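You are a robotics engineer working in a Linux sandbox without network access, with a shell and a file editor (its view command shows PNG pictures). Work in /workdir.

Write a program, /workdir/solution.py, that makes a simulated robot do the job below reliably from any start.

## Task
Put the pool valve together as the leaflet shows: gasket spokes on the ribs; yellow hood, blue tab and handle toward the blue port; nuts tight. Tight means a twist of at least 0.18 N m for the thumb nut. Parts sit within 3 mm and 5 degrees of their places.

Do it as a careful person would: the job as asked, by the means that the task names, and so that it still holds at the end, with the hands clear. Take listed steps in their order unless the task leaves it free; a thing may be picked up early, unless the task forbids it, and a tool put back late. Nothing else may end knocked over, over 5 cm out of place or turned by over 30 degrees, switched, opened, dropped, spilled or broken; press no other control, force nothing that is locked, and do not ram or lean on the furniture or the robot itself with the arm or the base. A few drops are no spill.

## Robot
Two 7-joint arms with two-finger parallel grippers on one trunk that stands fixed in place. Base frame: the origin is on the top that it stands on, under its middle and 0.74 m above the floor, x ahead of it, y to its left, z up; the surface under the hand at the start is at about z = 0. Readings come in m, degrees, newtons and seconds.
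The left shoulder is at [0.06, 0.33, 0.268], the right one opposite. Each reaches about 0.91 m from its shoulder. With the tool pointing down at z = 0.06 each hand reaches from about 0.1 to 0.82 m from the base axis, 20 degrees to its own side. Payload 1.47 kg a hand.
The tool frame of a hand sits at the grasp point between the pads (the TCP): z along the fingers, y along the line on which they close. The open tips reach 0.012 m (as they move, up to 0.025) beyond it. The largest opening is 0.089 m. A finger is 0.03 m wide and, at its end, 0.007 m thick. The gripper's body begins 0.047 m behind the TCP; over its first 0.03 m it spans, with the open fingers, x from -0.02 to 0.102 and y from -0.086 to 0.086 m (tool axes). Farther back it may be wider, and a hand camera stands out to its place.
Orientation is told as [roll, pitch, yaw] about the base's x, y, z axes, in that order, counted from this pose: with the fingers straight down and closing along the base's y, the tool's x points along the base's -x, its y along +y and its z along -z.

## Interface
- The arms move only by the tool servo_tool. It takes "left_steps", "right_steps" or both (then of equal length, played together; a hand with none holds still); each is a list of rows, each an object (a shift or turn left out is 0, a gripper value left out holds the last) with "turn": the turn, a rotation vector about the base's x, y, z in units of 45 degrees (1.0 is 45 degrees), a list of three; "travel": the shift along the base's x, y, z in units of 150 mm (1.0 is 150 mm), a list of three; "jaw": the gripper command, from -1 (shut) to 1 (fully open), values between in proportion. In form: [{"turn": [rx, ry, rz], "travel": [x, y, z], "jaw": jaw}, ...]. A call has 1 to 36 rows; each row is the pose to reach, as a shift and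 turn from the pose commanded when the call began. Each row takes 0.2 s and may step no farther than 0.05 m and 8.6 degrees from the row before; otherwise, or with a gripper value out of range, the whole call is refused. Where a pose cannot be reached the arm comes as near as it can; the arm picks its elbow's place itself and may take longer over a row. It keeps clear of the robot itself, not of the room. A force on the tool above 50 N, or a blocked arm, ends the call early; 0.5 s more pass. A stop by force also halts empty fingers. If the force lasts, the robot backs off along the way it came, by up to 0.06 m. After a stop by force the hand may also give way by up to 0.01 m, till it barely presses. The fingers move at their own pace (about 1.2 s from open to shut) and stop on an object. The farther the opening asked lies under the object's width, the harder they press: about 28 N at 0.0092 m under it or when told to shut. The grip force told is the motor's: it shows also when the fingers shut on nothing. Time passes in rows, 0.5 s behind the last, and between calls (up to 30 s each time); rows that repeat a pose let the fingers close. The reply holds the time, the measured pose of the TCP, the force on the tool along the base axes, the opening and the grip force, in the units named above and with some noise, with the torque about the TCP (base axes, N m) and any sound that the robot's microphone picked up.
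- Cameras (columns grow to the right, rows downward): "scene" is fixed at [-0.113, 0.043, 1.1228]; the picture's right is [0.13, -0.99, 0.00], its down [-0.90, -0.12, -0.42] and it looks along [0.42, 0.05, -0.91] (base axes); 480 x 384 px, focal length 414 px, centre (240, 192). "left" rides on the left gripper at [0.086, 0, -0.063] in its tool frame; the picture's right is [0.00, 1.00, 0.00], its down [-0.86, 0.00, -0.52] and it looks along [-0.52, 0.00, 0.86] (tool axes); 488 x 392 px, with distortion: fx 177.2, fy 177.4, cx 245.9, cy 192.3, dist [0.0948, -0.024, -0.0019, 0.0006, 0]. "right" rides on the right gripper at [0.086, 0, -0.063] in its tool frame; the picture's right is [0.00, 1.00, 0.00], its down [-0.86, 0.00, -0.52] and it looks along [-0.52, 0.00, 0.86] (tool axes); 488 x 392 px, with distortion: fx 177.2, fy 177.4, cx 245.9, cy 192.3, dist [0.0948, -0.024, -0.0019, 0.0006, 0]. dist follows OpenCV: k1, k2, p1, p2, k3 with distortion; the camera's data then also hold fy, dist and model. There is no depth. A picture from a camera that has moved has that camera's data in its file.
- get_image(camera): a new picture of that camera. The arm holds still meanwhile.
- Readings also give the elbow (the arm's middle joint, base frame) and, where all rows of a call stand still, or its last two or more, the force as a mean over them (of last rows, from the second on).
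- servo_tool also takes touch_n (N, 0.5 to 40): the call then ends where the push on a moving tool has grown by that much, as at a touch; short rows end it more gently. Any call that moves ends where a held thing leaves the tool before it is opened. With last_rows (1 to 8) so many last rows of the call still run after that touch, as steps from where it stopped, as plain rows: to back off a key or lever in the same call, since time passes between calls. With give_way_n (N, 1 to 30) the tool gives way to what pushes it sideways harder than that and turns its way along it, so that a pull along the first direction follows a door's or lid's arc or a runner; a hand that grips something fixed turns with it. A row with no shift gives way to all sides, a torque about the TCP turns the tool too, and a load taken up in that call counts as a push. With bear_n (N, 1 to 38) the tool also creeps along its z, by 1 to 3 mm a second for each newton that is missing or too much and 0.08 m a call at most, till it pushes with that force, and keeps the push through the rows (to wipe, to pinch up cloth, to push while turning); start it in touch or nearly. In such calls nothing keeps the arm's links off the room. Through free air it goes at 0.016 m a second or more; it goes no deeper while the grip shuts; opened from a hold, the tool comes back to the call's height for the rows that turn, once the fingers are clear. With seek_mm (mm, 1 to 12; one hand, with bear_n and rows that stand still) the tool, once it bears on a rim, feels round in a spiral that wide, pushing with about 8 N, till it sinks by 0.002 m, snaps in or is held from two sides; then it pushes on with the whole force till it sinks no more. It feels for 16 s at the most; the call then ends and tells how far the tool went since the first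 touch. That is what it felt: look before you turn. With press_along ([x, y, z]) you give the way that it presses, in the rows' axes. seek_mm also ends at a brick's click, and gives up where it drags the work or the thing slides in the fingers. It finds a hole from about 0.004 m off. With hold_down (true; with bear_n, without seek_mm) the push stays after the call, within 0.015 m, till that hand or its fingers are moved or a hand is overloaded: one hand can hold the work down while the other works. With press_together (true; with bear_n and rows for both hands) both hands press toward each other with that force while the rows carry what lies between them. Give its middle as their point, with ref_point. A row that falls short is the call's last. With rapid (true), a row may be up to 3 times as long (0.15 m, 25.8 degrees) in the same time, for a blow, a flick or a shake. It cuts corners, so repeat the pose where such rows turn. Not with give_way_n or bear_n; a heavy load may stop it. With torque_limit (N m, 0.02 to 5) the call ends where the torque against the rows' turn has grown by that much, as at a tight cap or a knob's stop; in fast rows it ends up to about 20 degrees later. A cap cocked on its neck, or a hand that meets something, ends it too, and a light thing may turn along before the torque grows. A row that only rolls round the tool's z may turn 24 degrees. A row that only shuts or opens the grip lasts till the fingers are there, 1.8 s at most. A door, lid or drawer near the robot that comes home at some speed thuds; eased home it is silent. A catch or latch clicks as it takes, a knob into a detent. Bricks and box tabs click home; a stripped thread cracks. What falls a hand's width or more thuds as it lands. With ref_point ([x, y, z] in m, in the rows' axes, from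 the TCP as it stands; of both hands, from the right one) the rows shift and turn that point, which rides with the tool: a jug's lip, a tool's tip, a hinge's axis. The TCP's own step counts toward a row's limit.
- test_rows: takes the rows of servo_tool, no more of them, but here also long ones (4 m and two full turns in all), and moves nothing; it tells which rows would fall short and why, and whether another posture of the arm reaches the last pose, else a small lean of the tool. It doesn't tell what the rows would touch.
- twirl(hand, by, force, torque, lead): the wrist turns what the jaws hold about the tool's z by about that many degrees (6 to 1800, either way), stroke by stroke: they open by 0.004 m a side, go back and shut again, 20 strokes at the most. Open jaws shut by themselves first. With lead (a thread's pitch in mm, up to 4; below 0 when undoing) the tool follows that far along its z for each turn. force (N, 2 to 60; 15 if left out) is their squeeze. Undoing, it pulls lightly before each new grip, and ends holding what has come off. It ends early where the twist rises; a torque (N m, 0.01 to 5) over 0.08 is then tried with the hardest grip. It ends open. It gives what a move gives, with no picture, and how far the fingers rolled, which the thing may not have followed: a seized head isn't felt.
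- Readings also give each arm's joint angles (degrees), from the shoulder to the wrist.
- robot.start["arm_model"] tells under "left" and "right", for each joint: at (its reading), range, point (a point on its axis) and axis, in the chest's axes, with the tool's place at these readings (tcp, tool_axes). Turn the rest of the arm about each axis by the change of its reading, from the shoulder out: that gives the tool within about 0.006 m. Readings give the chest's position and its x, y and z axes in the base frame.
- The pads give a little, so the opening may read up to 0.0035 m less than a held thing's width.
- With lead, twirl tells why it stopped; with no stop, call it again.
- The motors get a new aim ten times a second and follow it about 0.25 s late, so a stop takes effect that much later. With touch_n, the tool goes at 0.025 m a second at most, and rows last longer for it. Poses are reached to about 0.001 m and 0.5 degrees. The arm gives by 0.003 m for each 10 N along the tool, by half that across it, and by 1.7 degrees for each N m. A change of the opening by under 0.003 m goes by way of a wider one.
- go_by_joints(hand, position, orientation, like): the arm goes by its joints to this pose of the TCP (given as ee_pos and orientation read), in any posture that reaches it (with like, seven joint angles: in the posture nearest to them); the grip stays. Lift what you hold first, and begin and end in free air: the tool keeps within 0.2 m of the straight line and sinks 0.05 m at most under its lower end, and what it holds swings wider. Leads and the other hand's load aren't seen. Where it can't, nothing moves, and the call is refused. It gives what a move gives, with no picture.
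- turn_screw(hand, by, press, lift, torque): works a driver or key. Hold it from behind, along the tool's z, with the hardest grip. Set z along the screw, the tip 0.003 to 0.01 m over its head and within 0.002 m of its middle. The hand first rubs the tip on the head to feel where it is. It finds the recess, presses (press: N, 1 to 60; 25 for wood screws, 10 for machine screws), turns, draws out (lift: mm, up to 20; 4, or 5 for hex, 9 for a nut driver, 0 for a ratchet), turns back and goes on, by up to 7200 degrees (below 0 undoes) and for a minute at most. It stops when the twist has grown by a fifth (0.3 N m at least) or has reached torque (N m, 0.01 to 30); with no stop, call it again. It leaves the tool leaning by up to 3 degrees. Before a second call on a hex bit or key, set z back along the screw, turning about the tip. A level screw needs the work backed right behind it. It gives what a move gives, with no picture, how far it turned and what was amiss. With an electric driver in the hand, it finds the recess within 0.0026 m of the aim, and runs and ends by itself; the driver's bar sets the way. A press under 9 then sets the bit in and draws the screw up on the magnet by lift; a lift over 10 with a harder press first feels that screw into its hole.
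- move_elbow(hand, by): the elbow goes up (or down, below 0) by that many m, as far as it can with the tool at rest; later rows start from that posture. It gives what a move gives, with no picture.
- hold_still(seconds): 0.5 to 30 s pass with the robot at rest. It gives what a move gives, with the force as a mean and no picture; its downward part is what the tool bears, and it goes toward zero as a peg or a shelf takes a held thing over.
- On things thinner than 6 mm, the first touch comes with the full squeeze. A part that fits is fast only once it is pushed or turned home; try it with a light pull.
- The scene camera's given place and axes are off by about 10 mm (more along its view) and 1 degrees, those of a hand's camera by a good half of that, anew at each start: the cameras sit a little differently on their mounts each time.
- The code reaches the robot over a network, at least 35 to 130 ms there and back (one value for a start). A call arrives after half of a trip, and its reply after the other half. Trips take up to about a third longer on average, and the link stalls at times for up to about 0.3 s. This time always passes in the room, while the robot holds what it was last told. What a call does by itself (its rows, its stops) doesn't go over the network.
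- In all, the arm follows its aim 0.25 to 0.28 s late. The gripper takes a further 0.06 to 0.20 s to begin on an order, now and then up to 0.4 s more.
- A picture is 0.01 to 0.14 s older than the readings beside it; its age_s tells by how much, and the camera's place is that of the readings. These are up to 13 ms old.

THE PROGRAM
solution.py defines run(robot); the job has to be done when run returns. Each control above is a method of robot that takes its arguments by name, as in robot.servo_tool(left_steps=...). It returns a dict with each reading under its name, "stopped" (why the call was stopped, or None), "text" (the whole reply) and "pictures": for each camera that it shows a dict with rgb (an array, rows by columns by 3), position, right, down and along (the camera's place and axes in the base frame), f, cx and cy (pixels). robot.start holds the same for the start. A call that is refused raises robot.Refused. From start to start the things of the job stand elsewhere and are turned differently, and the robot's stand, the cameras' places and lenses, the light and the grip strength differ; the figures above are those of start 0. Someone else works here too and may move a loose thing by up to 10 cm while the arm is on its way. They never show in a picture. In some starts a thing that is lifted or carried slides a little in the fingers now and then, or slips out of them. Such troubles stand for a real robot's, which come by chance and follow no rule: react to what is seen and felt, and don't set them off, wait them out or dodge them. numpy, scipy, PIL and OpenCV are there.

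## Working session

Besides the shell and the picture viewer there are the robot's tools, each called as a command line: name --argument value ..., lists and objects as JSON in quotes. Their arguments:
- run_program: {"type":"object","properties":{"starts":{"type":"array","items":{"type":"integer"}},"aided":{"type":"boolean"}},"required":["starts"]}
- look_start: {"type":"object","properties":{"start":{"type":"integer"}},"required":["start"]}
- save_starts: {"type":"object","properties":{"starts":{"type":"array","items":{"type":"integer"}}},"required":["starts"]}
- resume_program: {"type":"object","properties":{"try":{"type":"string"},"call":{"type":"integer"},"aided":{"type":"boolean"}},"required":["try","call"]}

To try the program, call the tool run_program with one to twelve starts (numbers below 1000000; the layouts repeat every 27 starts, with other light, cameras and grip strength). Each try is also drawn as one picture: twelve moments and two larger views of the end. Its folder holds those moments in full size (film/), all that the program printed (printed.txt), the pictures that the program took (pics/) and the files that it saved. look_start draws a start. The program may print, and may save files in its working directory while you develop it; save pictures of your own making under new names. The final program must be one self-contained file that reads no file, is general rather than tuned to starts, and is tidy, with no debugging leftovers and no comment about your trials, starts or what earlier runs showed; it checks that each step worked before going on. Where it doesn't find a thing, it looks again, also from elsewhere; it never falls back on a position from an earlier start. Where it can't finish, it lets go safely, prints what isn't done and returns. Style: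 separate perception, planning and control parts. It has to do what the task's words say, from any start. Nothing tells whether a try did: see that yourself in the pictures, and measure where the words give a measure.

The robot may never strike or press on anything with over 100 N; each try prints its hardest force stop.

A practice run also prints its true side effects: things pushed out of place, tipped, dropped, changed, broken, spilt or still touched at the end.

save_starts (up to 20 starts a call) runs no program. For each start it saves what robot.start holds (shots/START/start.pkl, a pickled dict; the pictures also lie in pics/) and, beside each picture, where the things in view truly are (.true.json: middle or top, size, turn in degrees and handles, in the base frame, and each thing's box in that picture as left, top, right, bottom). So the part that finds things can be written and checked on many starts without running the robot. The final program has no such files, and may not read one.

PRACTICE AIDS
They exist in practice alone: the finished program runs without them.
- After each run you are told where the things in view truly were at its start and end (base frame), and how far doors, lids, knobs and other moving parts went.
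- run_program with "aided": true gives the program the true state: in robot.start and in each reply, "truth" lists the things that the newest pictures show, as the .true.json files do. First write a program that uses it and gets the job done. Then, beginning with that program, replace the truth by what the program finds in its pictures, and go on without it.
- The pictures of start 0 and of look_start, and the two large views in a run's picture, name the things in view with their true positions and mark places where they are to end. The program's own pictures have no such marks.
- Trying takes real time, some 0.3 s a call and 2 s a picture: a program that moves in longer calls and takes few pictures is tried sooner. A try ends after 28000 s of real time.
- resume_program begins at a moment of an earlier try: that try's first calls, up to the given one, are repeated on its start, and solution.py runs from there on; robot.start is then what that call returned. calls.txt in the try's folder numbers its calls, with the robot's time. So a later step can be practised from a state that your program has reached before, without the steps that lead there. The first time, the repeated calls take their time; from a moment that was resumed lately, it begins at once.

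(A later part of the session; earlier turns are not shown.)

```bash
cd /workdir && wc -l src/*.py && cat src/g_plan.py
```

```text
   222 src/a_geometry.py
   127 src/b_models.py
   223 src/c_view.py
   298 src/d_search.py
   191 src/e_scene.py
   215 src/f_reach.py
   373 src/g_plan.py
   136 src/h_arm.py
   209 src/i_workplace.py
   352 src/j_job.py
  2346 total

# ======================================================================================
# Planning: how to hold each part, and where it goes
# ======================================================================================

HOVER = 0.07
THREAD_LENGTH, THREAD_PITCH = 0.0065, 0.001
SHORTEST_STROKE = 56
AWKWARD = 7.0
STANCES = {"rotor": [rotation(X, 16)], "handle": [ON_SIDE, ON_SIDE.T, rotation(Y, -22)], "pin": [ON_SIDE],
           "nut": [FLAT, ON_SIDE], "spring": [FLAT, ON_SIDE]}
AROUND = [(np.array([*polar(1, turn), 0]), np.array([*polar(1, turn + 90), 0])) for turn in range(0, 180, 10)]


class Grip:
    """A way to hold a thing: the tool's pose in the thing's frame, and the width between the pads.

    It still holds if the fingers come to a stop up to `spare` short of that pose. A grip that is
    only planned asks for more `clearance` round the hand than one that has been taken.
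    In a `makeshift` one the thing may turn, so it only serves to carry it to a better place.
    """

    def __init__(self, tool, point, width, opening, spare=0.0, cost=0.0, clearance=0.8 * MM, makeshift=False):
        self.tool, self.point, self.width, self.opening = tool, point, width, opening
        self.spare, self.cost, self.clearance, self.makeshift = spare, cost, clearance, makeshift


def pinches(point, closing, down, width, play, depth, leans=(0,), rise=15.0, cost=0.0):
    """Grips round a point (mm), with the camera on either side and the tool leaning about the closing line.

    The pads' lowest corner passes the point by `depth`; at the point their edge lies at most `rise` higher.
    """
    grips = []
    for y in (closing, -closing):
        for lean in leans:
            z = rotation(y, lean) @ down
            x, sine, cosine = np.cross(y, z), np.sin(np.radians(abs(lean))), np.cos(np.radians(lean))
            along = min(15.0, rise / max(sine, 1e-6))
            edge = np.add(point, (depth - along * sine) * down) + (15 - along) * np.sign(lean) * x
            place = edge * MM - tip_reach(width * MM) * z
            grips.append(Grip(Pose(place, np.c_[x, y, z]), np.multiply(point, MM), width * MM, (width + play) * MM,
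                              max(2.5, 0.7 * min(depth, 8)) * MM, cost + abs(lean) / 30))
    return grips


def round_pinches(height, width, play, depth, leans, rise=15.0, cost=0.0):
    return [grip for _, closing in AROUND
            for grip in pinches((0, 0, height), closing, -Z, width, play, depth, leans, rise, cost)]


def slanted_pinches(height, width):
    """Grips that serve a short cylinder both when it stands and when it lies."""
    return [grip for out, closing in AROUND[::9] for side in (-1, 1) for end in (-1, 1)
            for grip in pinches((0, 0, height), closing, unit(side * out + end * Z), width, 14, 0.5, cost=2.0)]


def lying_pinches(height, width, leans, endwise=False):
    """Grips across a short cylinder that lies, or on its two ends, for places too tight for a slanted hand."""
    return [grip for out, closing in AROUND[::9] for side in (-1, 1)
            for grip in pinches((0, 0, height), Z if endwise else closing, side * out, width, 12, 8, leans, 4.5, 2.0)]


def on_stem_flat(leans=(0,)):
    return pinches((0, 0, 79), Y, -Z, 7.6, 24, 9, leans)


def over_cheeks(down):
    """Grips on either end of the pin's head, which lean so that the pads pass over the cheeks of its cradle."""
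    return [grip for end, depth, way in ((-16, 6.3, 1), (-4.4, 4.8, -1))
            for grip in pinches((0, 0, end), np.cross(Z, down), down, 16, 5, depth, (-18, 18)) if way * grip.tool.R[2, 2] > 0]


def makeshift_grips(thing):
    """Grips from above in every direction, for a small thing that lies where its proper grips have no room."""
    shape, middle, grips = thing.kind.shape, thing.middle / MM, []
    points = thing.pose(np.vstack([shape.inner, shape.corners])) / MM - middle
    deepest = min(-points[:, 2].min() - 2, 7)
    for (out, closing), aside, depth in product(AROUND, (0, -5, 5, -10, 10, -20, 20), (deepest, -4)):
        between = points[np.abs(points @ out - aside) < 15]
        reached = between[between[:, 2] > -depth + 5 * (depth < 0)]
        if (abs(aside) + 2 < shape.radius / MM and len(reached) and np.ptp(reached @ out) > 11
                and np.ptp(reached @ closing) > np.ptp(between @ closing) - 1.5):
            low, high = (between @ closing).min(), (between @ closing).max()
            centre = middle + aside * out + (low + high) / 2 * closing
            grips += pinches(centre, closing, -Z, high - low, 7, depth, (0,) if aside or depth < 0 else (0, -20, 20, -40, 40),
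                             abs(depth), (high - low + abs(aside) - depth) / 20)
    return [Grip(thing.pose.inv @ grip.tool, thing.pose.inv(grip.point), grip.width, 0.004 * np.ceil(grip.opening / 0.004),
                 grip.spare, grip.cost, makeshift=True) for grip in grips]


@lru_cache(maxsize=None)
def grips_for(name, on_rest):
    """The grips for a kind of thing; `on_rest` tells that it lies on a wooden rest."""
    few, many = (0, -15, 15), (0, -15, 15, -28, 28)
    most = (*many, -7, 7, -40, 40)
    if name == "gasket":
        return [grip for turn in range(0, 360, 60) for grip in pinches(
            (*polar(30, turn), 4), np.array([*polar(1, turn + 90), 0]), -Z, 7.1, 7.5, 2.7, few)]
    if name == "rotor":
        return on_stem_flat(many) + round_pinches(50, 17.8, 20, 14, (0, -20, 20, -40, 40), cost=1.0) + [
            grip for turn in range(60, 301, 30) for grip in pinches(
                (*polar(47, turn), 3), Z, np.array([*polar(-1, turn), 0]), 10, 20, 11, (0, -20, 20), cost=1.0)]
    if name == "washer":
        return round_pinches(3, 34, 12, 1.8, most, rise=1.8)
    if name == "spring":
        return round_pinches(12, 30, 16, 6, most, rise=5) + slanted_pinches(12, 30) + lying_pinches(12, 30, many)
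    if name == "cover":
        return round_pinches(26, 52, 22, 13, many)
    if name == "nut":
        knob_down = [grip for _, closing in AROUND[::9] for grip in pinches((0, 0, 11.5), closing, Z, 25.2, 14, 4.3, (-45, 45), 4.3)]
        return (round_pinches(11.5, 25.2, 16, 7, most, rise=5) + slanted_pinches(11.5, 25.2) + knob_down
                + lying_pinches(11.5, 25.2, many) + lying_pinches(8.5, 17, many, endwise=True))
    if name == "handle":
        return [grip for x, cost in ((-4, 0), (32, 0.6)) for grip in pinches((x, 0, 12), Y, -Z, 25.2, 17, 8, many, cost=cost)] + [
            grip for x, z, slope, width, cost in ((33, 12, 0, 22.8, 0), (95, 16.7, 10.5, 17, 0.6)) for side in (-Y, Y)
            for grip in pinches((x, 0, z), rotation(Y, -slope) @ Z, side, width, 18, 8, many, cost=cost)] + [
            grip for side in (-Y, Y) for grip in pinches((63.7, 0, -17.5), X, side, 19.7, 14, 7, cost=2.5)] + [
            grip for x in (-4, 32, 85) for grip in pinches((x, 0, 12), Y, Z, 25.2, 17, 7, (0, -30, 30, -45, 45), 7, 1.0)]
    return [grip for down in (X, Y, -X, -Y) for grip in over_cheeks(down) + (
        [] if on_rest else pinches((0, 0, -16), np.cross(Z, down), down, 16, 12, 4.5))]


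class Seat:
    """Where a part belongs on the valve, and the way along which it gets there from `run` m before.

    The hand brings it to within `short` m of there, and something else does the rest.
    """

    def __init__(self, name, pose, run, way=-Z, short=0.0):
        self.kind, self.pose, self.way, self.back = KINDS[name], pose, way, -way * (run - short)
        self.part, self.turns = None, 0
        self.goals = [pose.shifted(-way * short) @ upright(0, 0, 0, turn) for turn in range(0, 360, self.kind.period or 15)]

    def miss(self, pose):
        """By how many m and degrees a part at this pose is off the seat; a small part's play counts less."""
        local = self.pose.inv @ pose
        twist = abs(wrap(local.yaw, self.kind.period)) if self.kind.period else 0.0
        if self.kind.shape.small:
            return np.linalg.norm(local.p * (0.6, 0.6, 1.2)), 0.6 * local.tilt
        return np.linalg.norm(local.p), np.hypot(local.tilt, twist)

    def fits(self, pose, most_shift=0.004, most_turn=4.0):
        shift, turn = self.miss(pose)
        return shift < most_shift and turn < most_turn

    def engages(self, pose):
        """Whether a part at this pose is somewhere on its way in."""
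        off = pose.p - self.goals[0].p
        return np.linalg.norm(np.cross(off, self.way)) < 0.008 and (self.back - off) @ self.way < 0

    def bears(self, nut):
        """Whether a nut stands on this stud; from above its two ends are hard to tell apart."""
        return np.linalg.norm((nut.middle - self.pose.p)[:2]) < 0.008 and abs(nut.pose.R[2, 2]) > 0.9 and nut.doubts < 2


def seats_on(body):
    """The leaflet's steps in their order; x of the body points to its blue port."""
    def at(height, place=(0, 0)):
        return body @ Pose(np.array([place[0], place[1], height]) * MM)

    return [Seat("gasket", at(50), 0.044), Seat("rotor", at(60), 0.036), Seat("washer", at(78.3), 0.079, short=0.002),
            Seat("spring", at(84.3), 0.073), Seat("cover", at(85), 0.071),
            *[Seat("nut", at(93, stud), 0.02, short=THREAD_LENGTH) for stud in STUDS], Seat("handle", at(127), 0.03),
            Seat("pin", at(139.4, (0, -12.2)) @ Pose(R=rotation(X, -90)), 0.038, way=body.R @ Y)]


class Stroke:
    """A sweep of the hand round a stud: from a pose, clockwise by `span` degrees."""

    def __init__(self, cost, start, span):
        self.cost, self.start, self.span = cost, start, span

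    def at(self, degrees):
        """The tool's pose so far along; it sinks with the thread."""
        return self.start.turned(rotation(Z, -degrees)).shifted(THREAD_PITCH * (self.span / 2 - degrees) / 360 * Z)

    def progress(self, tool):
        return wrap(self.start.yaw - tool.yaw - self.span / 2) + self.span / 2


class Planner:
    """Rates one arm's poses among the obstacles; a cost is infinite where something cannot be done.

    `shortfalls` lists the poses that the arm has failed to reach.
    """

    def __init__(self, linkage, obstacles, table, shortfalls):
        self.linkage, self.obstacles, self.table, self.shortfalls = linkage, obstacles, table, shortfalls

    def risks(self, tools):
        """Per tool pose a cost for being near the other arm's base, or like a pose that was not reached; twice rules it out."""
        p, R = stack(tools)
        from_base = carried(tools, np.array([-0.15 * Z, CAMERA.p]))[..., :2] - self.linkage.shoulder[:2] * (1, -1)
        cost = 2 * ramp(np.linalg.norm(from_base, axis=2) + (0, 0.04), 0.24, 0.16).max(1)
        failures = sum((ramp(np.linalg.norm(p - pose.p, axis=1), 0.1, 0.03) * ramp((R * pose.R).sum((1, 2)), 1.5, 2.9)
                        for pose in self.shortfalls), np.zeros(len(p)))
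        return np.where(failures < 1.8, cost + 3 * failures, np.inf)

    def costs(self, tools, gap, backs, least=0.8 * MM):
        """Per tool pose the cost of being there and of backing away from it by its vector."""
        tools, backs = np.array(tools), np.broadcast_to(backs, (len(tools), 3))
        line = [[tool.shifted(share * back) for tool, back in zip(tools, backs)] for share in (0, 0.2, 0.5, 1)]
        free = np.min([hand_clearances(poses, gap, self.obstacles) for poses in line], axis=0)
        lean = np.array([180 - tool.tilt for tool in tools])
        costs = np.where((free > least) & (hand_heights(tools, gap) > 0.5 * MM) & (lean < 65),
                         ramp(free, least + 0.007, least) + lean / 40, np.inf)
        fine = np.flatnonzero(np.isfinite(costs))
        if len(fine):
            ends = [poses[i] for poses in (line[0], line[-1]) for i in fine]
            costs[fine] += (strains(self.linkage, ends, self.obstacles) + self.risks(ends)).reshape(2, -1).max(0)
        return costs

    def pick_costs(self, thing, grips):
        """Per grip the cost of taking a thing with it; one that is like two that missed is ruled out."""
        costs = np.array([grip.cost for grip in grips])
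        for opening in {grip.opening for grip in grips}:
            group = [i for i, grip in enumerate(grips) if grip.opening == opening]
            tools = [thing.pose @ grips[i].tool for i in group]
            costs[group] += self.costs(tools, opening, [-HOVER * tool.R[:, 2] for tool in tools])
            points = carried(tools, hand_balls(round(opening, 3))[0])
            near_rest = ramp(self.table.from_rests(points), 0.012, 0.002) * (points[..., 2] < RESTS_TOP)
            costs[group] += near_rest.sum(1) / 8
            p, R = stack(tools)
            failures = sum(ramp(np.abs(R[:, :, 1] @ miss.R[:, 1]), 0.75, 1) * ramp(R[:, :, 2] @ miss.R[:, 2], 0.9, 1)
                           * ramp(np.linalg.norm(p - miss.p, axis=1), 0.025, 0.005) for miss in thing.misses)
            costs[group] += np.where(failures < 1.6, 1.5 * failures, np.inf)
        return costs

    def best_placing(self, grip, goals, back):
        """The cost and the best of the goals for a thing that is held with this grip."""
        costs = self.costs([goal @ grip.tool for goal in goals], grip.opening, back, grip.clearance)
        return costs.min(), goals[costs.argmin()]

    def best_stroke(self, seat, gap):
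        """A long and easy stroke round a nut's stud; near an arm's base only a leaning hand has one."""
        strokes, spans = [], np.arange(SHORTEST_STROKE, 320, 8)
        for lean in (0, -10, 10, -20, 20):
            tools = [facing(seat.pose((0, 0, (30 + abs(lean) / 10) * MM)), -turn, lean) for turn in range(0, 360, 8)]
            costs = self.costs(tools, gap, HOVER * Z) + 2 * self.risks(tools) + 2 * bool(lean)
            joints = self.linkage.solve(tools)[0]
            costs[(np.abs(joints[:, 6]) > 158) | (np.abs(joints - np.roll(joints, 1, 0)).max(1) > 25)] = np.inf
            for first, tool in enumerate(tools):
                totals = (np.cumsum(np.roll(costs, -first))[spans // 8] * 8 + 1000) / spans
                strokes.append(Stroke(totals.min(), tool, int(spans[totals.argmin()])))
        return cheapest(strokes)

    def free_spots(self, kind, near, count=3):
        """Places on the bare table where a thing may be set down, roomy ones near a point first."""
        spots = table_grid(WORK_AREA, 0.03).reshape(-1, 3)
        reach = np.linalg.norm((spots - self.linkage.shoulder)[:, :2], axis=1)
        spots = spots[(reach > 0.25) & (reach < 0.55) & (self.table.inside(spots) > 0.12) & (spots[:, 0] > 0.15)]
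        room = np.minimum(self.table.from_clutter(spots), clearances(spots[:, None] + 0.005 * Z, 0.0, self.obstacles, 0.2))
        room -= kind.shape.radius
        order = np.argsort(np.linalg.norm(spots - near, axis=1) + ramp(room, 0.06, 0.0))
        return spots[order][room[order] > 0.005][:count]

    def best_look(self, poses, gap=FULL_GAP):
        """The first of the poses that is easy to reach, else the easiest, else None."""
        costs = self.costs(poses, gap, 0.02 * Z, least=0.012) - [(180 - pose.tilt) / 40 for pose in poses]
        return poses[(np.maximum(costs, 0.6) + 0.01 * np.arange(len(poses))).argmin()] if np.isfinite(costs.min()) else None


def grips_agree(first, second):
    """Whether two hands can hold a thing at once with these grips, and each can come and go."""
    if not 70 < angle_between(first.tool.R[:, 2], second.tool.R[:, 2]) < 130:
        return False
    for staying, moving in ((first, second), (second, first)):
        centres, radii = hand_balls(round(staying.width + 0.006, 3))
        line = [drawn_back(moving.tool, by) for by in (0, 0.015, 0.04)]
        if hand_clearances(line, moving.opening, [(Cloud(centres, radii), staying.tool)]).min() < 0.005:
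            return False
    return True


def best_meeting(giver, taker, given, taken, thing):
    """The cost and the pose of a thing at which two hands, leaning evenly, can both hold it."""
    level = Rotation.align_vectors([-Z], [unit(given.R[:, 2] + taken.R[:, 2])])[0].as_matrix()
    across, apart = level @ (taken.R[:, 2] - given.R[:, 2]), giver.linkage.shoulder - taker.linkage.shoulder
    square_on = np.degrees(np.arctan2(apart[1], apart[0]) - np.arctan2(across[1], across[0]))
    poses = [Pose((x, y, z), rotation(Z, square_on + turn) @ level) for x in (0.3, 0.38, 0.46) for y in (-0.12, 0, 0.12)
             for z in (0.13, 0.21) for turn in (0, -25, 25)]
    costs = np.array([np.linalg.norm(pose.p - thing.middle) + 4 * pose.p[2] for pose in poses])
    for planner, holds in ((giver, given), (taker, taken)):
        tools = [pose @ holds for pose in poses]
        costs += planner.costs(tools, 0.045, [-HOVER * tool.R[:, 2] for tool in tools], least=0.025)
    costs[clearances(carried(poses, thing.kind.shape.corners), 0.0, giver.obstacles) < 0.02] = np.inf
    return costs.min(), poses[costs.argmin()]


class Leg:
    """Where a held thing goes next: onto its seat, into the other hand with the grip `taken`, or onto the table."""

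    def __init__(self, cost, goal=None, seat=None, taken=None):
        self.cost, self.goal, self.seat, self.taken = cost, goal, seat, taken


def cheapest(legs):
    return min(legs, key=lambda leg: leg.cost, default=Leg(np.inf))


class Routes:
    """The ways for a thing to go, best first: straight to its seat, through the other hand, or by the table.

    `planners` has a planner for each of the two hands. Without a seat the thing is only put aside,
    and one whose hold is in doubt goes by the table if it can.
    """

    def __init__(self, planners, thing, seat):
        self.planners, self.thing, self.seat = planners, thing, seat
        self.grips = grips_for(thing.kind.name, 0.013 < thing.middle[2] < RESTS_TOP)
        onward = [self.to_seat, self.to_other_hand] if seat else []
        aside = [partial(self.to_table, stance) for stance in STANCES.get(thing.kind.name, [FLAT])]
        self.ways = aside + onward if thing.doubts > 1 else onward + aside

    def to_seat(self, hand, grip):
        return Leg(*self.planners[hand].best_placing(grip, self.seat.goals, self.seat.back), seat=self.seat)

    def to_other_hand(self, hand, grip):
        other = next(other for other in self.planners if other is not hand)
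        offers = sorted(((taken.cost + self.to_seat(other, taken).cost, taken) for taken in self.grips
                         if grips_agree(grip, taken)), key=by_score)
        legs = []
        for onward, taken in offers[:3]:
            cost, meeting = best_meeting(self.planners[hand], self.planners[other], grip.tool, taken.tool, self.thing)
            legs.append(Leg(cost + onward, meeting, taken=taken))
        return cheapest(legs)

    def to_table(self, stance, hand, grip):
        kind, planner = self.thing.kind, self.planners[hand]
        spins = [stance @ rotation(Z, spin) for spin in range(0, 360, 360 if kind.period else 90)]
        spin = min(spins, key=lambda R: (R @ grip.tool.R)[2, 2])
        rests = [resting(kind.shape, rotation(Z, yaw) @ spin) for yaw in range(0, 360, 30)]
        goals = [rest.shifted(spot) for spot in planner.free_spots(kind, self.thing.middle) for rest in rests]
        if not goals:
            return Leg(np.inf)
        drop = max(0.0, MM - hand_heights([goals[0] @ grip.tool], grip.opening)[0])
        cost, goal = planner.best_placing(grip, [goal.shifted(drop * Z) for goal in goals], HOVER * Z)
        return Leg(cost + drop / 0.005 if drop < 0.008 else np.inf, goal)

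    def to_table_unturned(self, hand, grip):
        return self.to_table(self.thing.pose.R, hand, grip)

    def next_leg(self, hand, grip):
        """The best leg for a thing that is in hand, or None."""
        legs = (way(hand, grip) for way in ([] if grip.makeshift else self.ways) + [self.to_table_unturned])
        return next((leg for leg in legs if np.isfinite(leg.cost)), None)

    def best_pick(self, surcharges):
        """The hand and the grip with which the best way begins, or None; a longer way beats an awkward grip on a small thing."""
        def picks(grips):
            return sorted(((cost + surcharges[hand], hand, grip) for hand, planner in self.planners.items()
                           for cost, grip in zip(planner.pick_costs(self.thing, grips), grips) if np.isfinite(cost)), key=by_score)

        proper, small = picks(self.grips), self.thing.kind.shape.small
        easy = [pick for pick in proper if pick[0] < (AWKWARD if small else np.inf)]
        best = self.best_among(easy, self.ways)
        if best is None and small:
            makeshift = [pick for pick in picks(makeshift_grips(self.thing)) if pick[0] < AWKWARD or len(proper) == len(easy)]
            best = self.best_among(makeshift, [self.to_table_unturned]) or self.best_among(proper[len(easy):], self.ways)
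        return best

    def best_among(self, picks, ways):
        for way in ways:
            least, best = np.inf, None
            for cost, hand, grip in picks[:80]:
                if cost + 0.3 < least and (best is None or way != self.to_other_hand or cost < picks[0][0] + 0.7):
                    total = cost + way(hand, grip).cost
                    if total < least:
                        least, best = total, (hand, grip)
            if best:
                note("choose", self.thing.kind.name, self.thing.pose, getattr(way, "__name__", "table"), least, best[0].side, self.thing.pose @ best[1].tool)
                return best
        return None
```

```bash
cd /workdir && cat src/j_job.py
```

```text
# ======================================================================================
# Control: the job
# ======================================================================================

NUT_TWISTS = (0.31, 0.23)
ROUND_NUT, ON_NUT = 0.033, 0.0215
HEADROOM = 0.025
VALVE_TOP = 0.155
MOST_TURNS = 30
LEAST_EDGES = {"nut": 0.36, "handle": 0.36, "pin": 0.36}


class Fitter:
    """Takes the parts one by one and fits them to the valve.

    It is `shaken` after a setback, and the valve is `jolted` after an insertion that did not succeed.
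    """

    def __init__(self, robot):
        self.robot, self.place = robot, Workplace(robot)
        self.scene, self.arms, self.seats = self.place.scene, self.place.arms, []
        self.shaken = self.jolted = self.squared = False

    def grasp(self, arm, thing, grip):
        """Brings the fingers in from over a grip, and shuts them."""
        goal, thing.views = thing.pose @ grip.tool, []
        if arm.tool.apart(drawn_back(goal, HOVER))[0] > 0.025:
            raise Setback(f"the {thing.kind.name} is not in front of the fingers")
        arm.aim_fingers(grip.opening)
        arm.move(drawn_back(goal, HOVER - 0.01), speed=0.01)
        if arm.move(drawn_back(goal, 0.012), touch_n=4):
            arm.settle(drawn_back(goal, 0.012))
            arm.move(goal, touch_n=4)
        note("  at grip", (arm.tool.p - goal.p) * 1e3, arm.stopped)
        if arm.tool.apart(goal)[0] > grip.spare or not arm.clasp(thing, grip):
            thing.misses.append(goal)
            arm.set_fingers(max(grip.opening, arm.gap + 0.004))
            arm.move(drawn_back(arm.tool, HOVER), speed=0.08)
            raise Setback(f"the fingers missed the {thing.kind.name}")

    def parts_for(self, seat):
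        name = seat.kind.name
        if not self.scene.loose(name):
            self.place.find(name)
        return sorted(self.scene.loose(name), key=lambda thing: np.linalg.norm(thing.middle - seat.pose.p))

    def fetch(self, parts, seat):
        """Takes up the first of the parts for a seat that a hand can get at, or first what lies on it or hems it in."""
        tops = [(self.scene.riders(part) + [part])[0] for part in parts]
        for thing in tops + self.scene.neighbours(tops[0]):
            routes = self.place.routes(thing, seat if thing in parts else None)
            pick = routes.best_pick({arm: np.linalg.norm(thing.middle - arm.tool.p) / 2 for arm in self.arms})
            if pick:
                break
        else:
            tops[-1].astray = True
            raise Setback(f"there is no way to take the {tops[-1].kind.name} as it seems to lie")
        arm, grip = pick
        ready = self.place.close_in(arm, thing, grip)
        if thing in parts and seat.fits(thing.pose):
            self.confirm(arm, thing, seat)
        elif ready:
            self.grasp(arm, thing, grip)

    def lift(self, arm, seat):
        """Takes the held thing clear of what it lay on, or back out of its seat."""
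        thing = arm.held
        if seat and seat.engages(thing.pose):
            out = ((seat.goals[0].p + seat.back - thing.pose.p) @ seat.way) * seat.way
            arm.move(arm.tool.shifted(out), touch_n=15)
        elif thing.corners[:, 2].min() < RESTS_TOP:
            aside = out_from_under(thing.corners, self.scene.one("body").pose)
            if aside.any():
                arm.move(arm.tool.shifted(aside + 0.004 * Z), speed=0.04)
        clear = (VALVE_TOP if self.scene.over_valve(thing.middle) else RESTS_TOP) + HEADROOM
        rise = clear - thing.corners[:, 2].min()
        if rise > 0.005:
            arm.move(arm.tool.shifted(Z * min(0.01, rise / 2)), arm.tool.shifted(rise * Z), speed=0.08)

    def withdraw(self, arm, height):
        arm.move(arm.tool.shifted(Z * max(0.03, height - arm.tool.p[2])), speed=0.1)

    def hand_over(self, giver, leg):
        thing, taker = giver.held, self.place.other(giver)
        self.place.travel(giver, leg.goal @ giver.grip.tool)
        self.place.regard(giver)
        taker.aim_fingers(FULL_GAP)
        self.place.travel(taker, drawn_back(thing.pose @ leg.taken.tool, HOVER), alone=False)
        self.place.regard(giver, taker)
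        self.grasp(taker, thing, leg.taken)
        giver.let_go()
        giver.move(drawn_back(giver.tool, HOVER), speed=0.1)

    def set_down(self, arm, goal):
        self.place.travel(arm, goal.shifted((RESTS_TOP + HEADROOM) * Z) @ arm.grip.tool)
        self.place.regard(arm)
        arm.move(goal @ arm.grip.tool, touch_n=4)
        thing = arm.held
        arm.let_go()
        thing.pose, thing.doubts = thing.kind.canonical(thing.pose), min(thing.doubts, 1)
        self.withdraw(arm, 0.12)

    def line_up(self, arm, seat, goal):
        """Brings the held part to the start of its way in."""
        start = goal.shifted(seat.back)
        self.place.travel(arm, start.shifted(HEADROOM * Z) @ arm.grip.tool)
        if self.place.regard(arm, way=seat.way) < LEAST_EDGES.get(seat.kind.name, 0.27) and arm.held.returns < 2:
            arm.held.doubts, arm.held.returns = 2, arm.held.returns + 1
            raise Setback(f"the {seat.kind.name} is not held as planned")
        arm.move(start @ arm.grip.tool, speed=0.05)
        arm.settle(start @ arm.grip.tool, seat.way)

    def insert(self, arm, seat, goal):
        """Pushes the held part home; where it catches, looks whether it slid, and the next time also feels for the way.

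        The cover is not moved sideways for that, as it would drag the rotor round.
        """
        along = seat.way.tolist()

        def left():
            note("  insert", (arm.held.pose.p - goal.p) * 1e3, turn_between(goal.R, arm.held.pose.R), arm.force, arm.stopped)
            return (goal.p - arm.held.pose.p) @ seat.way

        def look():
            self.place.regard(arm, way=seat.way)

        def seek():
            arm.play([arm.tool], bear_n=8, seek_mm=4, press_along=along)

        def twist():
            widest = 90 * MM / seat.kind.shape.radius * 2
            turns = widest * np.sin(np.linspace(0, 2 * np.pi, 25))
            arm.play([arm.tool.turned(rotation(seat.way, turn), arm.held.pose.p) for turn in turns], bear_n=5, press_along=along)

        def start_over(higher):
            start = goal.shifted(seat.back + higher * MM * Z) @ arm.grip.tool
            arm.move(arm.tool.shifted(((start.p - arm.tool.p) @ seat.way) * seat.way), start, speed=0.03)
            arm.settle(start, seat.way)

        feels = {"cover": [twist], "rotor": [seek, twist, seek], "handle": [seek, twist, seek]}.get(seat.kind.name, [seek])
        remedies = [look] + (feels if arm.held.doubts else [])
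        if seat.kind.name == "pin":
            remedies = [partial(start_over, higher) for higher in (-2.5, 2.5, -5)]
        for remedy in [None] + remedies:
            if remedy:
                remedy()
            if left() >= 2.5 * MM:
                arm.move(arm.tool.shifted(seat.way * (left() + 0.002)), speed=left() / 4, touch_n=6 if remedy and seat.kind.name != "pin" else 3)
            if left() < 2.5 * MM:
                return
        arm.held.doubts += 2 if seat.kind.name == "pin" else 1
        raise Setback(f"the {seat.kind.name} did not go in")

    def push_home(self, arm, seat):
        """Pushes the pin up to its head with the side of the shut fingers."""
        pad, level = 0.0148, np.sign(arm.tool.R[:, 0] @ seat.way) * seat.way
        flush = Pose(seat.pose((0, 0, PIN.corners[:, 2].min() - pad)) + (tip_reach(0) - 0.005) * Z, np.c_[level, np.cross(-Z, level), -Z])
        arm.set_fingers(0.032)
        arm.move(arm.tool.shifted(-0.025 * seat.way), speed=0.05)
        arm.move(flush.shifted(-0.012 * seat.way), speed=0.05)
        arm.set_fingers(0.0)
        arm.move(flush.shifted(0.003 * seat.way), touch_n=4)
        note("  pushed", (arm.tool.p - flush.p) * 1e3, arm.force, arm.gap, arm.stopped)
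        arm.move(arm.tool.shifted(-0.008 * seat.way), speed=0.05)

    def straddle(self, arm, thing, tool, gap):
        """Lowers the parted fingers round a thing on the valve."""
        arm.aim_fingers(gap)
        self.place.travel(arm, tool.shifted(0.04 * Z))
        if not arm.move(tool, touch_n=4):
            thing.astray = not thing.placed
            raise Setback(f"the fingers met something beside the {thing.kind.name}")
        arm.settle(tool)

    def square_up(self, rotor):
        """Finds the flat of the rotor's stem by pinching it, and undoes any turn that the parts slid over it have given it."""
        self.jolted, self.squared, grips = False, True, on_stem_flat()
        cost, arm, grip = min(((cost + np.linalg.norm(rotor.middle - arm.tool.p), arm, grip) for arm in self.arms
                               for cost, grip in zip(self.place.planner(arm, rotor).pick_costs(rotor, grips), grips)), key=by_score)
        if np.isinf(cost):
            return
        square = rotor.pose @ grip.tool
        self.straddle(arm, rotor, square, grip.opening)
        for turn in (0, 30, -30, 60, -60):
            if turn:
                arm.move(square.turned(rotation(Z, turn)))
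            arm.set_fingers(0.0)
            note("  squared", arm.tool, arm.gap, arm.force, arm.torque)
            on_flat = arm.gap < grip.width + 2 * MM
            if on_flat and turn:
                arm.move(square, torque_limit=0.8)
                note("  turned back", arm.tool, arm.gap, arm.force, arm.torque, arm.stopped)
            arm.set_fingers(grip.opening)
            if on_flat:
                break
        self.withdraw(arm, 0.195)

    def wrench(self, arm, stroke, twist):
        """Turns a nut on slowly with the hardest grip; True if the twist at the wrist rose that high."""
        arm.roll(stroke, min(stroke.progress(arm.tool), stroke.span - SHORTEST_STROKE), ROUND_NUT)
        arm.set_fingers(0.0)
        note("  gripped", arm.tool, arm.gap, arm.torque, arm.force)
        turns = [arm.tool.turned(rotation(Z, -turn)) for turn in np.linspace(0, SHORTEST_STROKE, 20)]
        arm.play(turns, torque_limit=float(max(twist - arm.torque[2], 0.1)))
        note("  wrench", twist, arm.tool, arm.gap, arm.torque, arm.force, arm.stopped)
        return "torque" in (arm.stopped or "")

    def tighten(self, nut, seat):
        """Runs a nut down its stud in long strokes with a light grip, and makes it tight; gives the arm that did it."""
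        strokes = {arm: self.place.planner(arm, nut).best_stroke(seat, ROUND_NUT) for arm in self.arms}
        arm = min(self.arms, key=lambda arm: strokes[arm].cost + np.linalg.norm(nut.middle - arm.tool.p))
        stroke = strokes[arm]
        note("  strokes", arm.side, stroke.cost, stroke.start, stroke.span)
        if np.isinf(stroke.cost):
            raise Unfinished("no hand can turn a nut on its stud")
        self.straddle(arm, nut, stroke.at(stroke.span / 2), 0.04)
        stroke = arm.trimmed(stroke)
        note("  trimmed", stroke.start, stroke.span)
        for turned in range(0, 4500, stroke.span):
            arm.roll(stroke, 0, ROUND_NUT)
            free = arm.roll(stroke, stroke.span, ON_NUT, torque_limit=0.1)
            note("  stroke", arm.tool, stroke.progress(arm.tool), arm.gap, arm.force, arm.joints.round())
            if arm.gap < ON_NUT + MM:
                nut.astray = True
                raise Setback("there is no nut on the stud")
            if (not free or turned > 2600) and any(self.wrench(arm, stroke, twist) for twist in NUT_TWISTS):
                nut.pose = seat.pose
                arm.set_fingers(0.04)
                self.withdraw(arm, 0.17)
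                return arm
        nut.doubts = 2
        raise Setback("a nut did not become tight")

    def confirm(self, arm, part, seat):
        """Finishes a part that lies on its seat, and checks it there."""
        if seat.kind.name == "nut":
            arm = self.tighten(part, seat)
        if not self.place.inspect(arm, part, seat):
            raise Setback(f"the {seat.kind.name} does not sit right")
        seat.part, part.placed, self.jolted = part, True, False
        for each in self.arms:
            each.shortfalls.clear()

    def carry_on(self, arm, seat):
        """Takes the held thing one leg further."""
        thing = arm.held
        own_seat = seat if thing.kind is seat.kind else None
        self.lift(arm, own_seat)
        leg = self.place.routes(thing, own_seat).next_leg(arm, arm.grip)
        if leg is None:
            raise Unfinished(f"the {thing.kind.name} cannot be brought to its place")
        if leg.taken:
            self.hand_over(arm, leg)
        elif not leg.seat:
            self.set_down(arm, leg.goal)
        else:
            self.line_up(arm, seat, leg.goal)
            self.jolted = True
            self.insert(arm, seat, leg.goal)
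            if seat.kind.name == "spring":
                arm.settle(leg.goal.shifted(MM * Z) @ arm.grip.tool)
            arm.let_go()
            if seat.kind.name == "pin":
                self.push_home(arm, seat)
            self.withdraw(arm, 0.17 if seat.kind.name == "nut" else 0.195)
            thing.pose, thing.doubts = Pose(seat.pose.p, leg.goal.R), 0
            self.confirm(arm, thing, seat)

    def recover(self):
        """After a setback: frees the empty hands, and looks for what has gone astray."""
        for arm in self.arms:
            if not arm.held and arm.tool.p[2] < 0.18:
                arm.set_fingers(min(arm.gap + 0.01, FULL_GAP))
                self.withdraw(arm, 0.2)
        for thing in [thing for thing in self.scene.things if thing.astray]:
            self.scene.forget(thing)
            self.place.find(thing.kind.name, [thing.middle])
        self.shaken = False

    def review(self, seat):
        """Checks that a failed insertion has left the part before it on its seat."""
        self.jolted = False
        views = self.place.look_over(seat.pose.p, 0.17)
        if views and not self.place.judge(views, seat.part, seat):
            seat.part.placed, seat.part = False, None

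    def advance(self, seat):
        """Does the next thing toward filling a seat."""
        holder = next((arm for arm in self.arms if arm.held), None)
        before = self.seats[self.seats.index(seat) - 1]
        if self.shaken:
            self.recover()
        elif holder:
            self.carry_on(holder, seat)
        elif self.jolted and before.part and seat.kind.name in ("cover", "pin"):
            self.review(before)
        elif seat.kind.name == "handle" and (self.jolted or not self.squared):
            self.square_up(self.seats[1].part)
        else:
            parts = self.parts_for(seat)
            if seat.kind.name == "nut" and seat.bears(parts[0]):
                self.confirm(None, parts[0], seat)
            else:
                self.fetch(parts, seat)

    def unfilled(self):
        return [seat for seat in self.seats if not seat.part]

    def assemble(self):
        self.place.survey()
        self.seats = seats_on(self.scene.one("body").pose)
        while self.unfilled():
            seat = self.unfilled()[0]
            seat.turns += 1
            if seat.turns > MOST_TURNS:
                raise Unfinished(f"too many setbacks with the {seat.kind.name}")
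            try:
                self.advance(seat)
            except (Setback, self.robot.Refused) as setback:
                print(f"Setback: {setback}.")
                note("SETBACK", setback)
                self.shaken = True

    def leave(self):
        """Puts down what a hand still holds, and takes both hands clear."""
        for arm in self.arms:
            try:
                if arm.held:
                    self.lift(arm, None)
                    leg = self.place.routes(arm.held, None).next_leg(arm, arm.grip)
                    if leg:
                        self.set_down(arm, leg.goal)
                    else:
                        arm.move(arm.tool.shifted(-Z * arm.held.corners[:, 2].min()), touch_n=4)
                        arm.let_go()
                if arm.tool.p[2] < 0.28:
                    self.withdraw(arm, 0.3)
            except Exception as reason:
                print(f"The {arm.side} hand could not be taken clear: {reason}.")


def run(robot):
    fitter = Fitter(robot)
    try:
        fitter.assemble()
        print("The valve is assembled.")
    except Exception as reason:
        note(traceback.format_exc())
        names = [seat.kind.name for seat in fitter.unfilled()] or ["any part"]
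        print(f"Stopped: {reason}. Not fitted: {', '.join(names)}.")
    fitter.leave()
```

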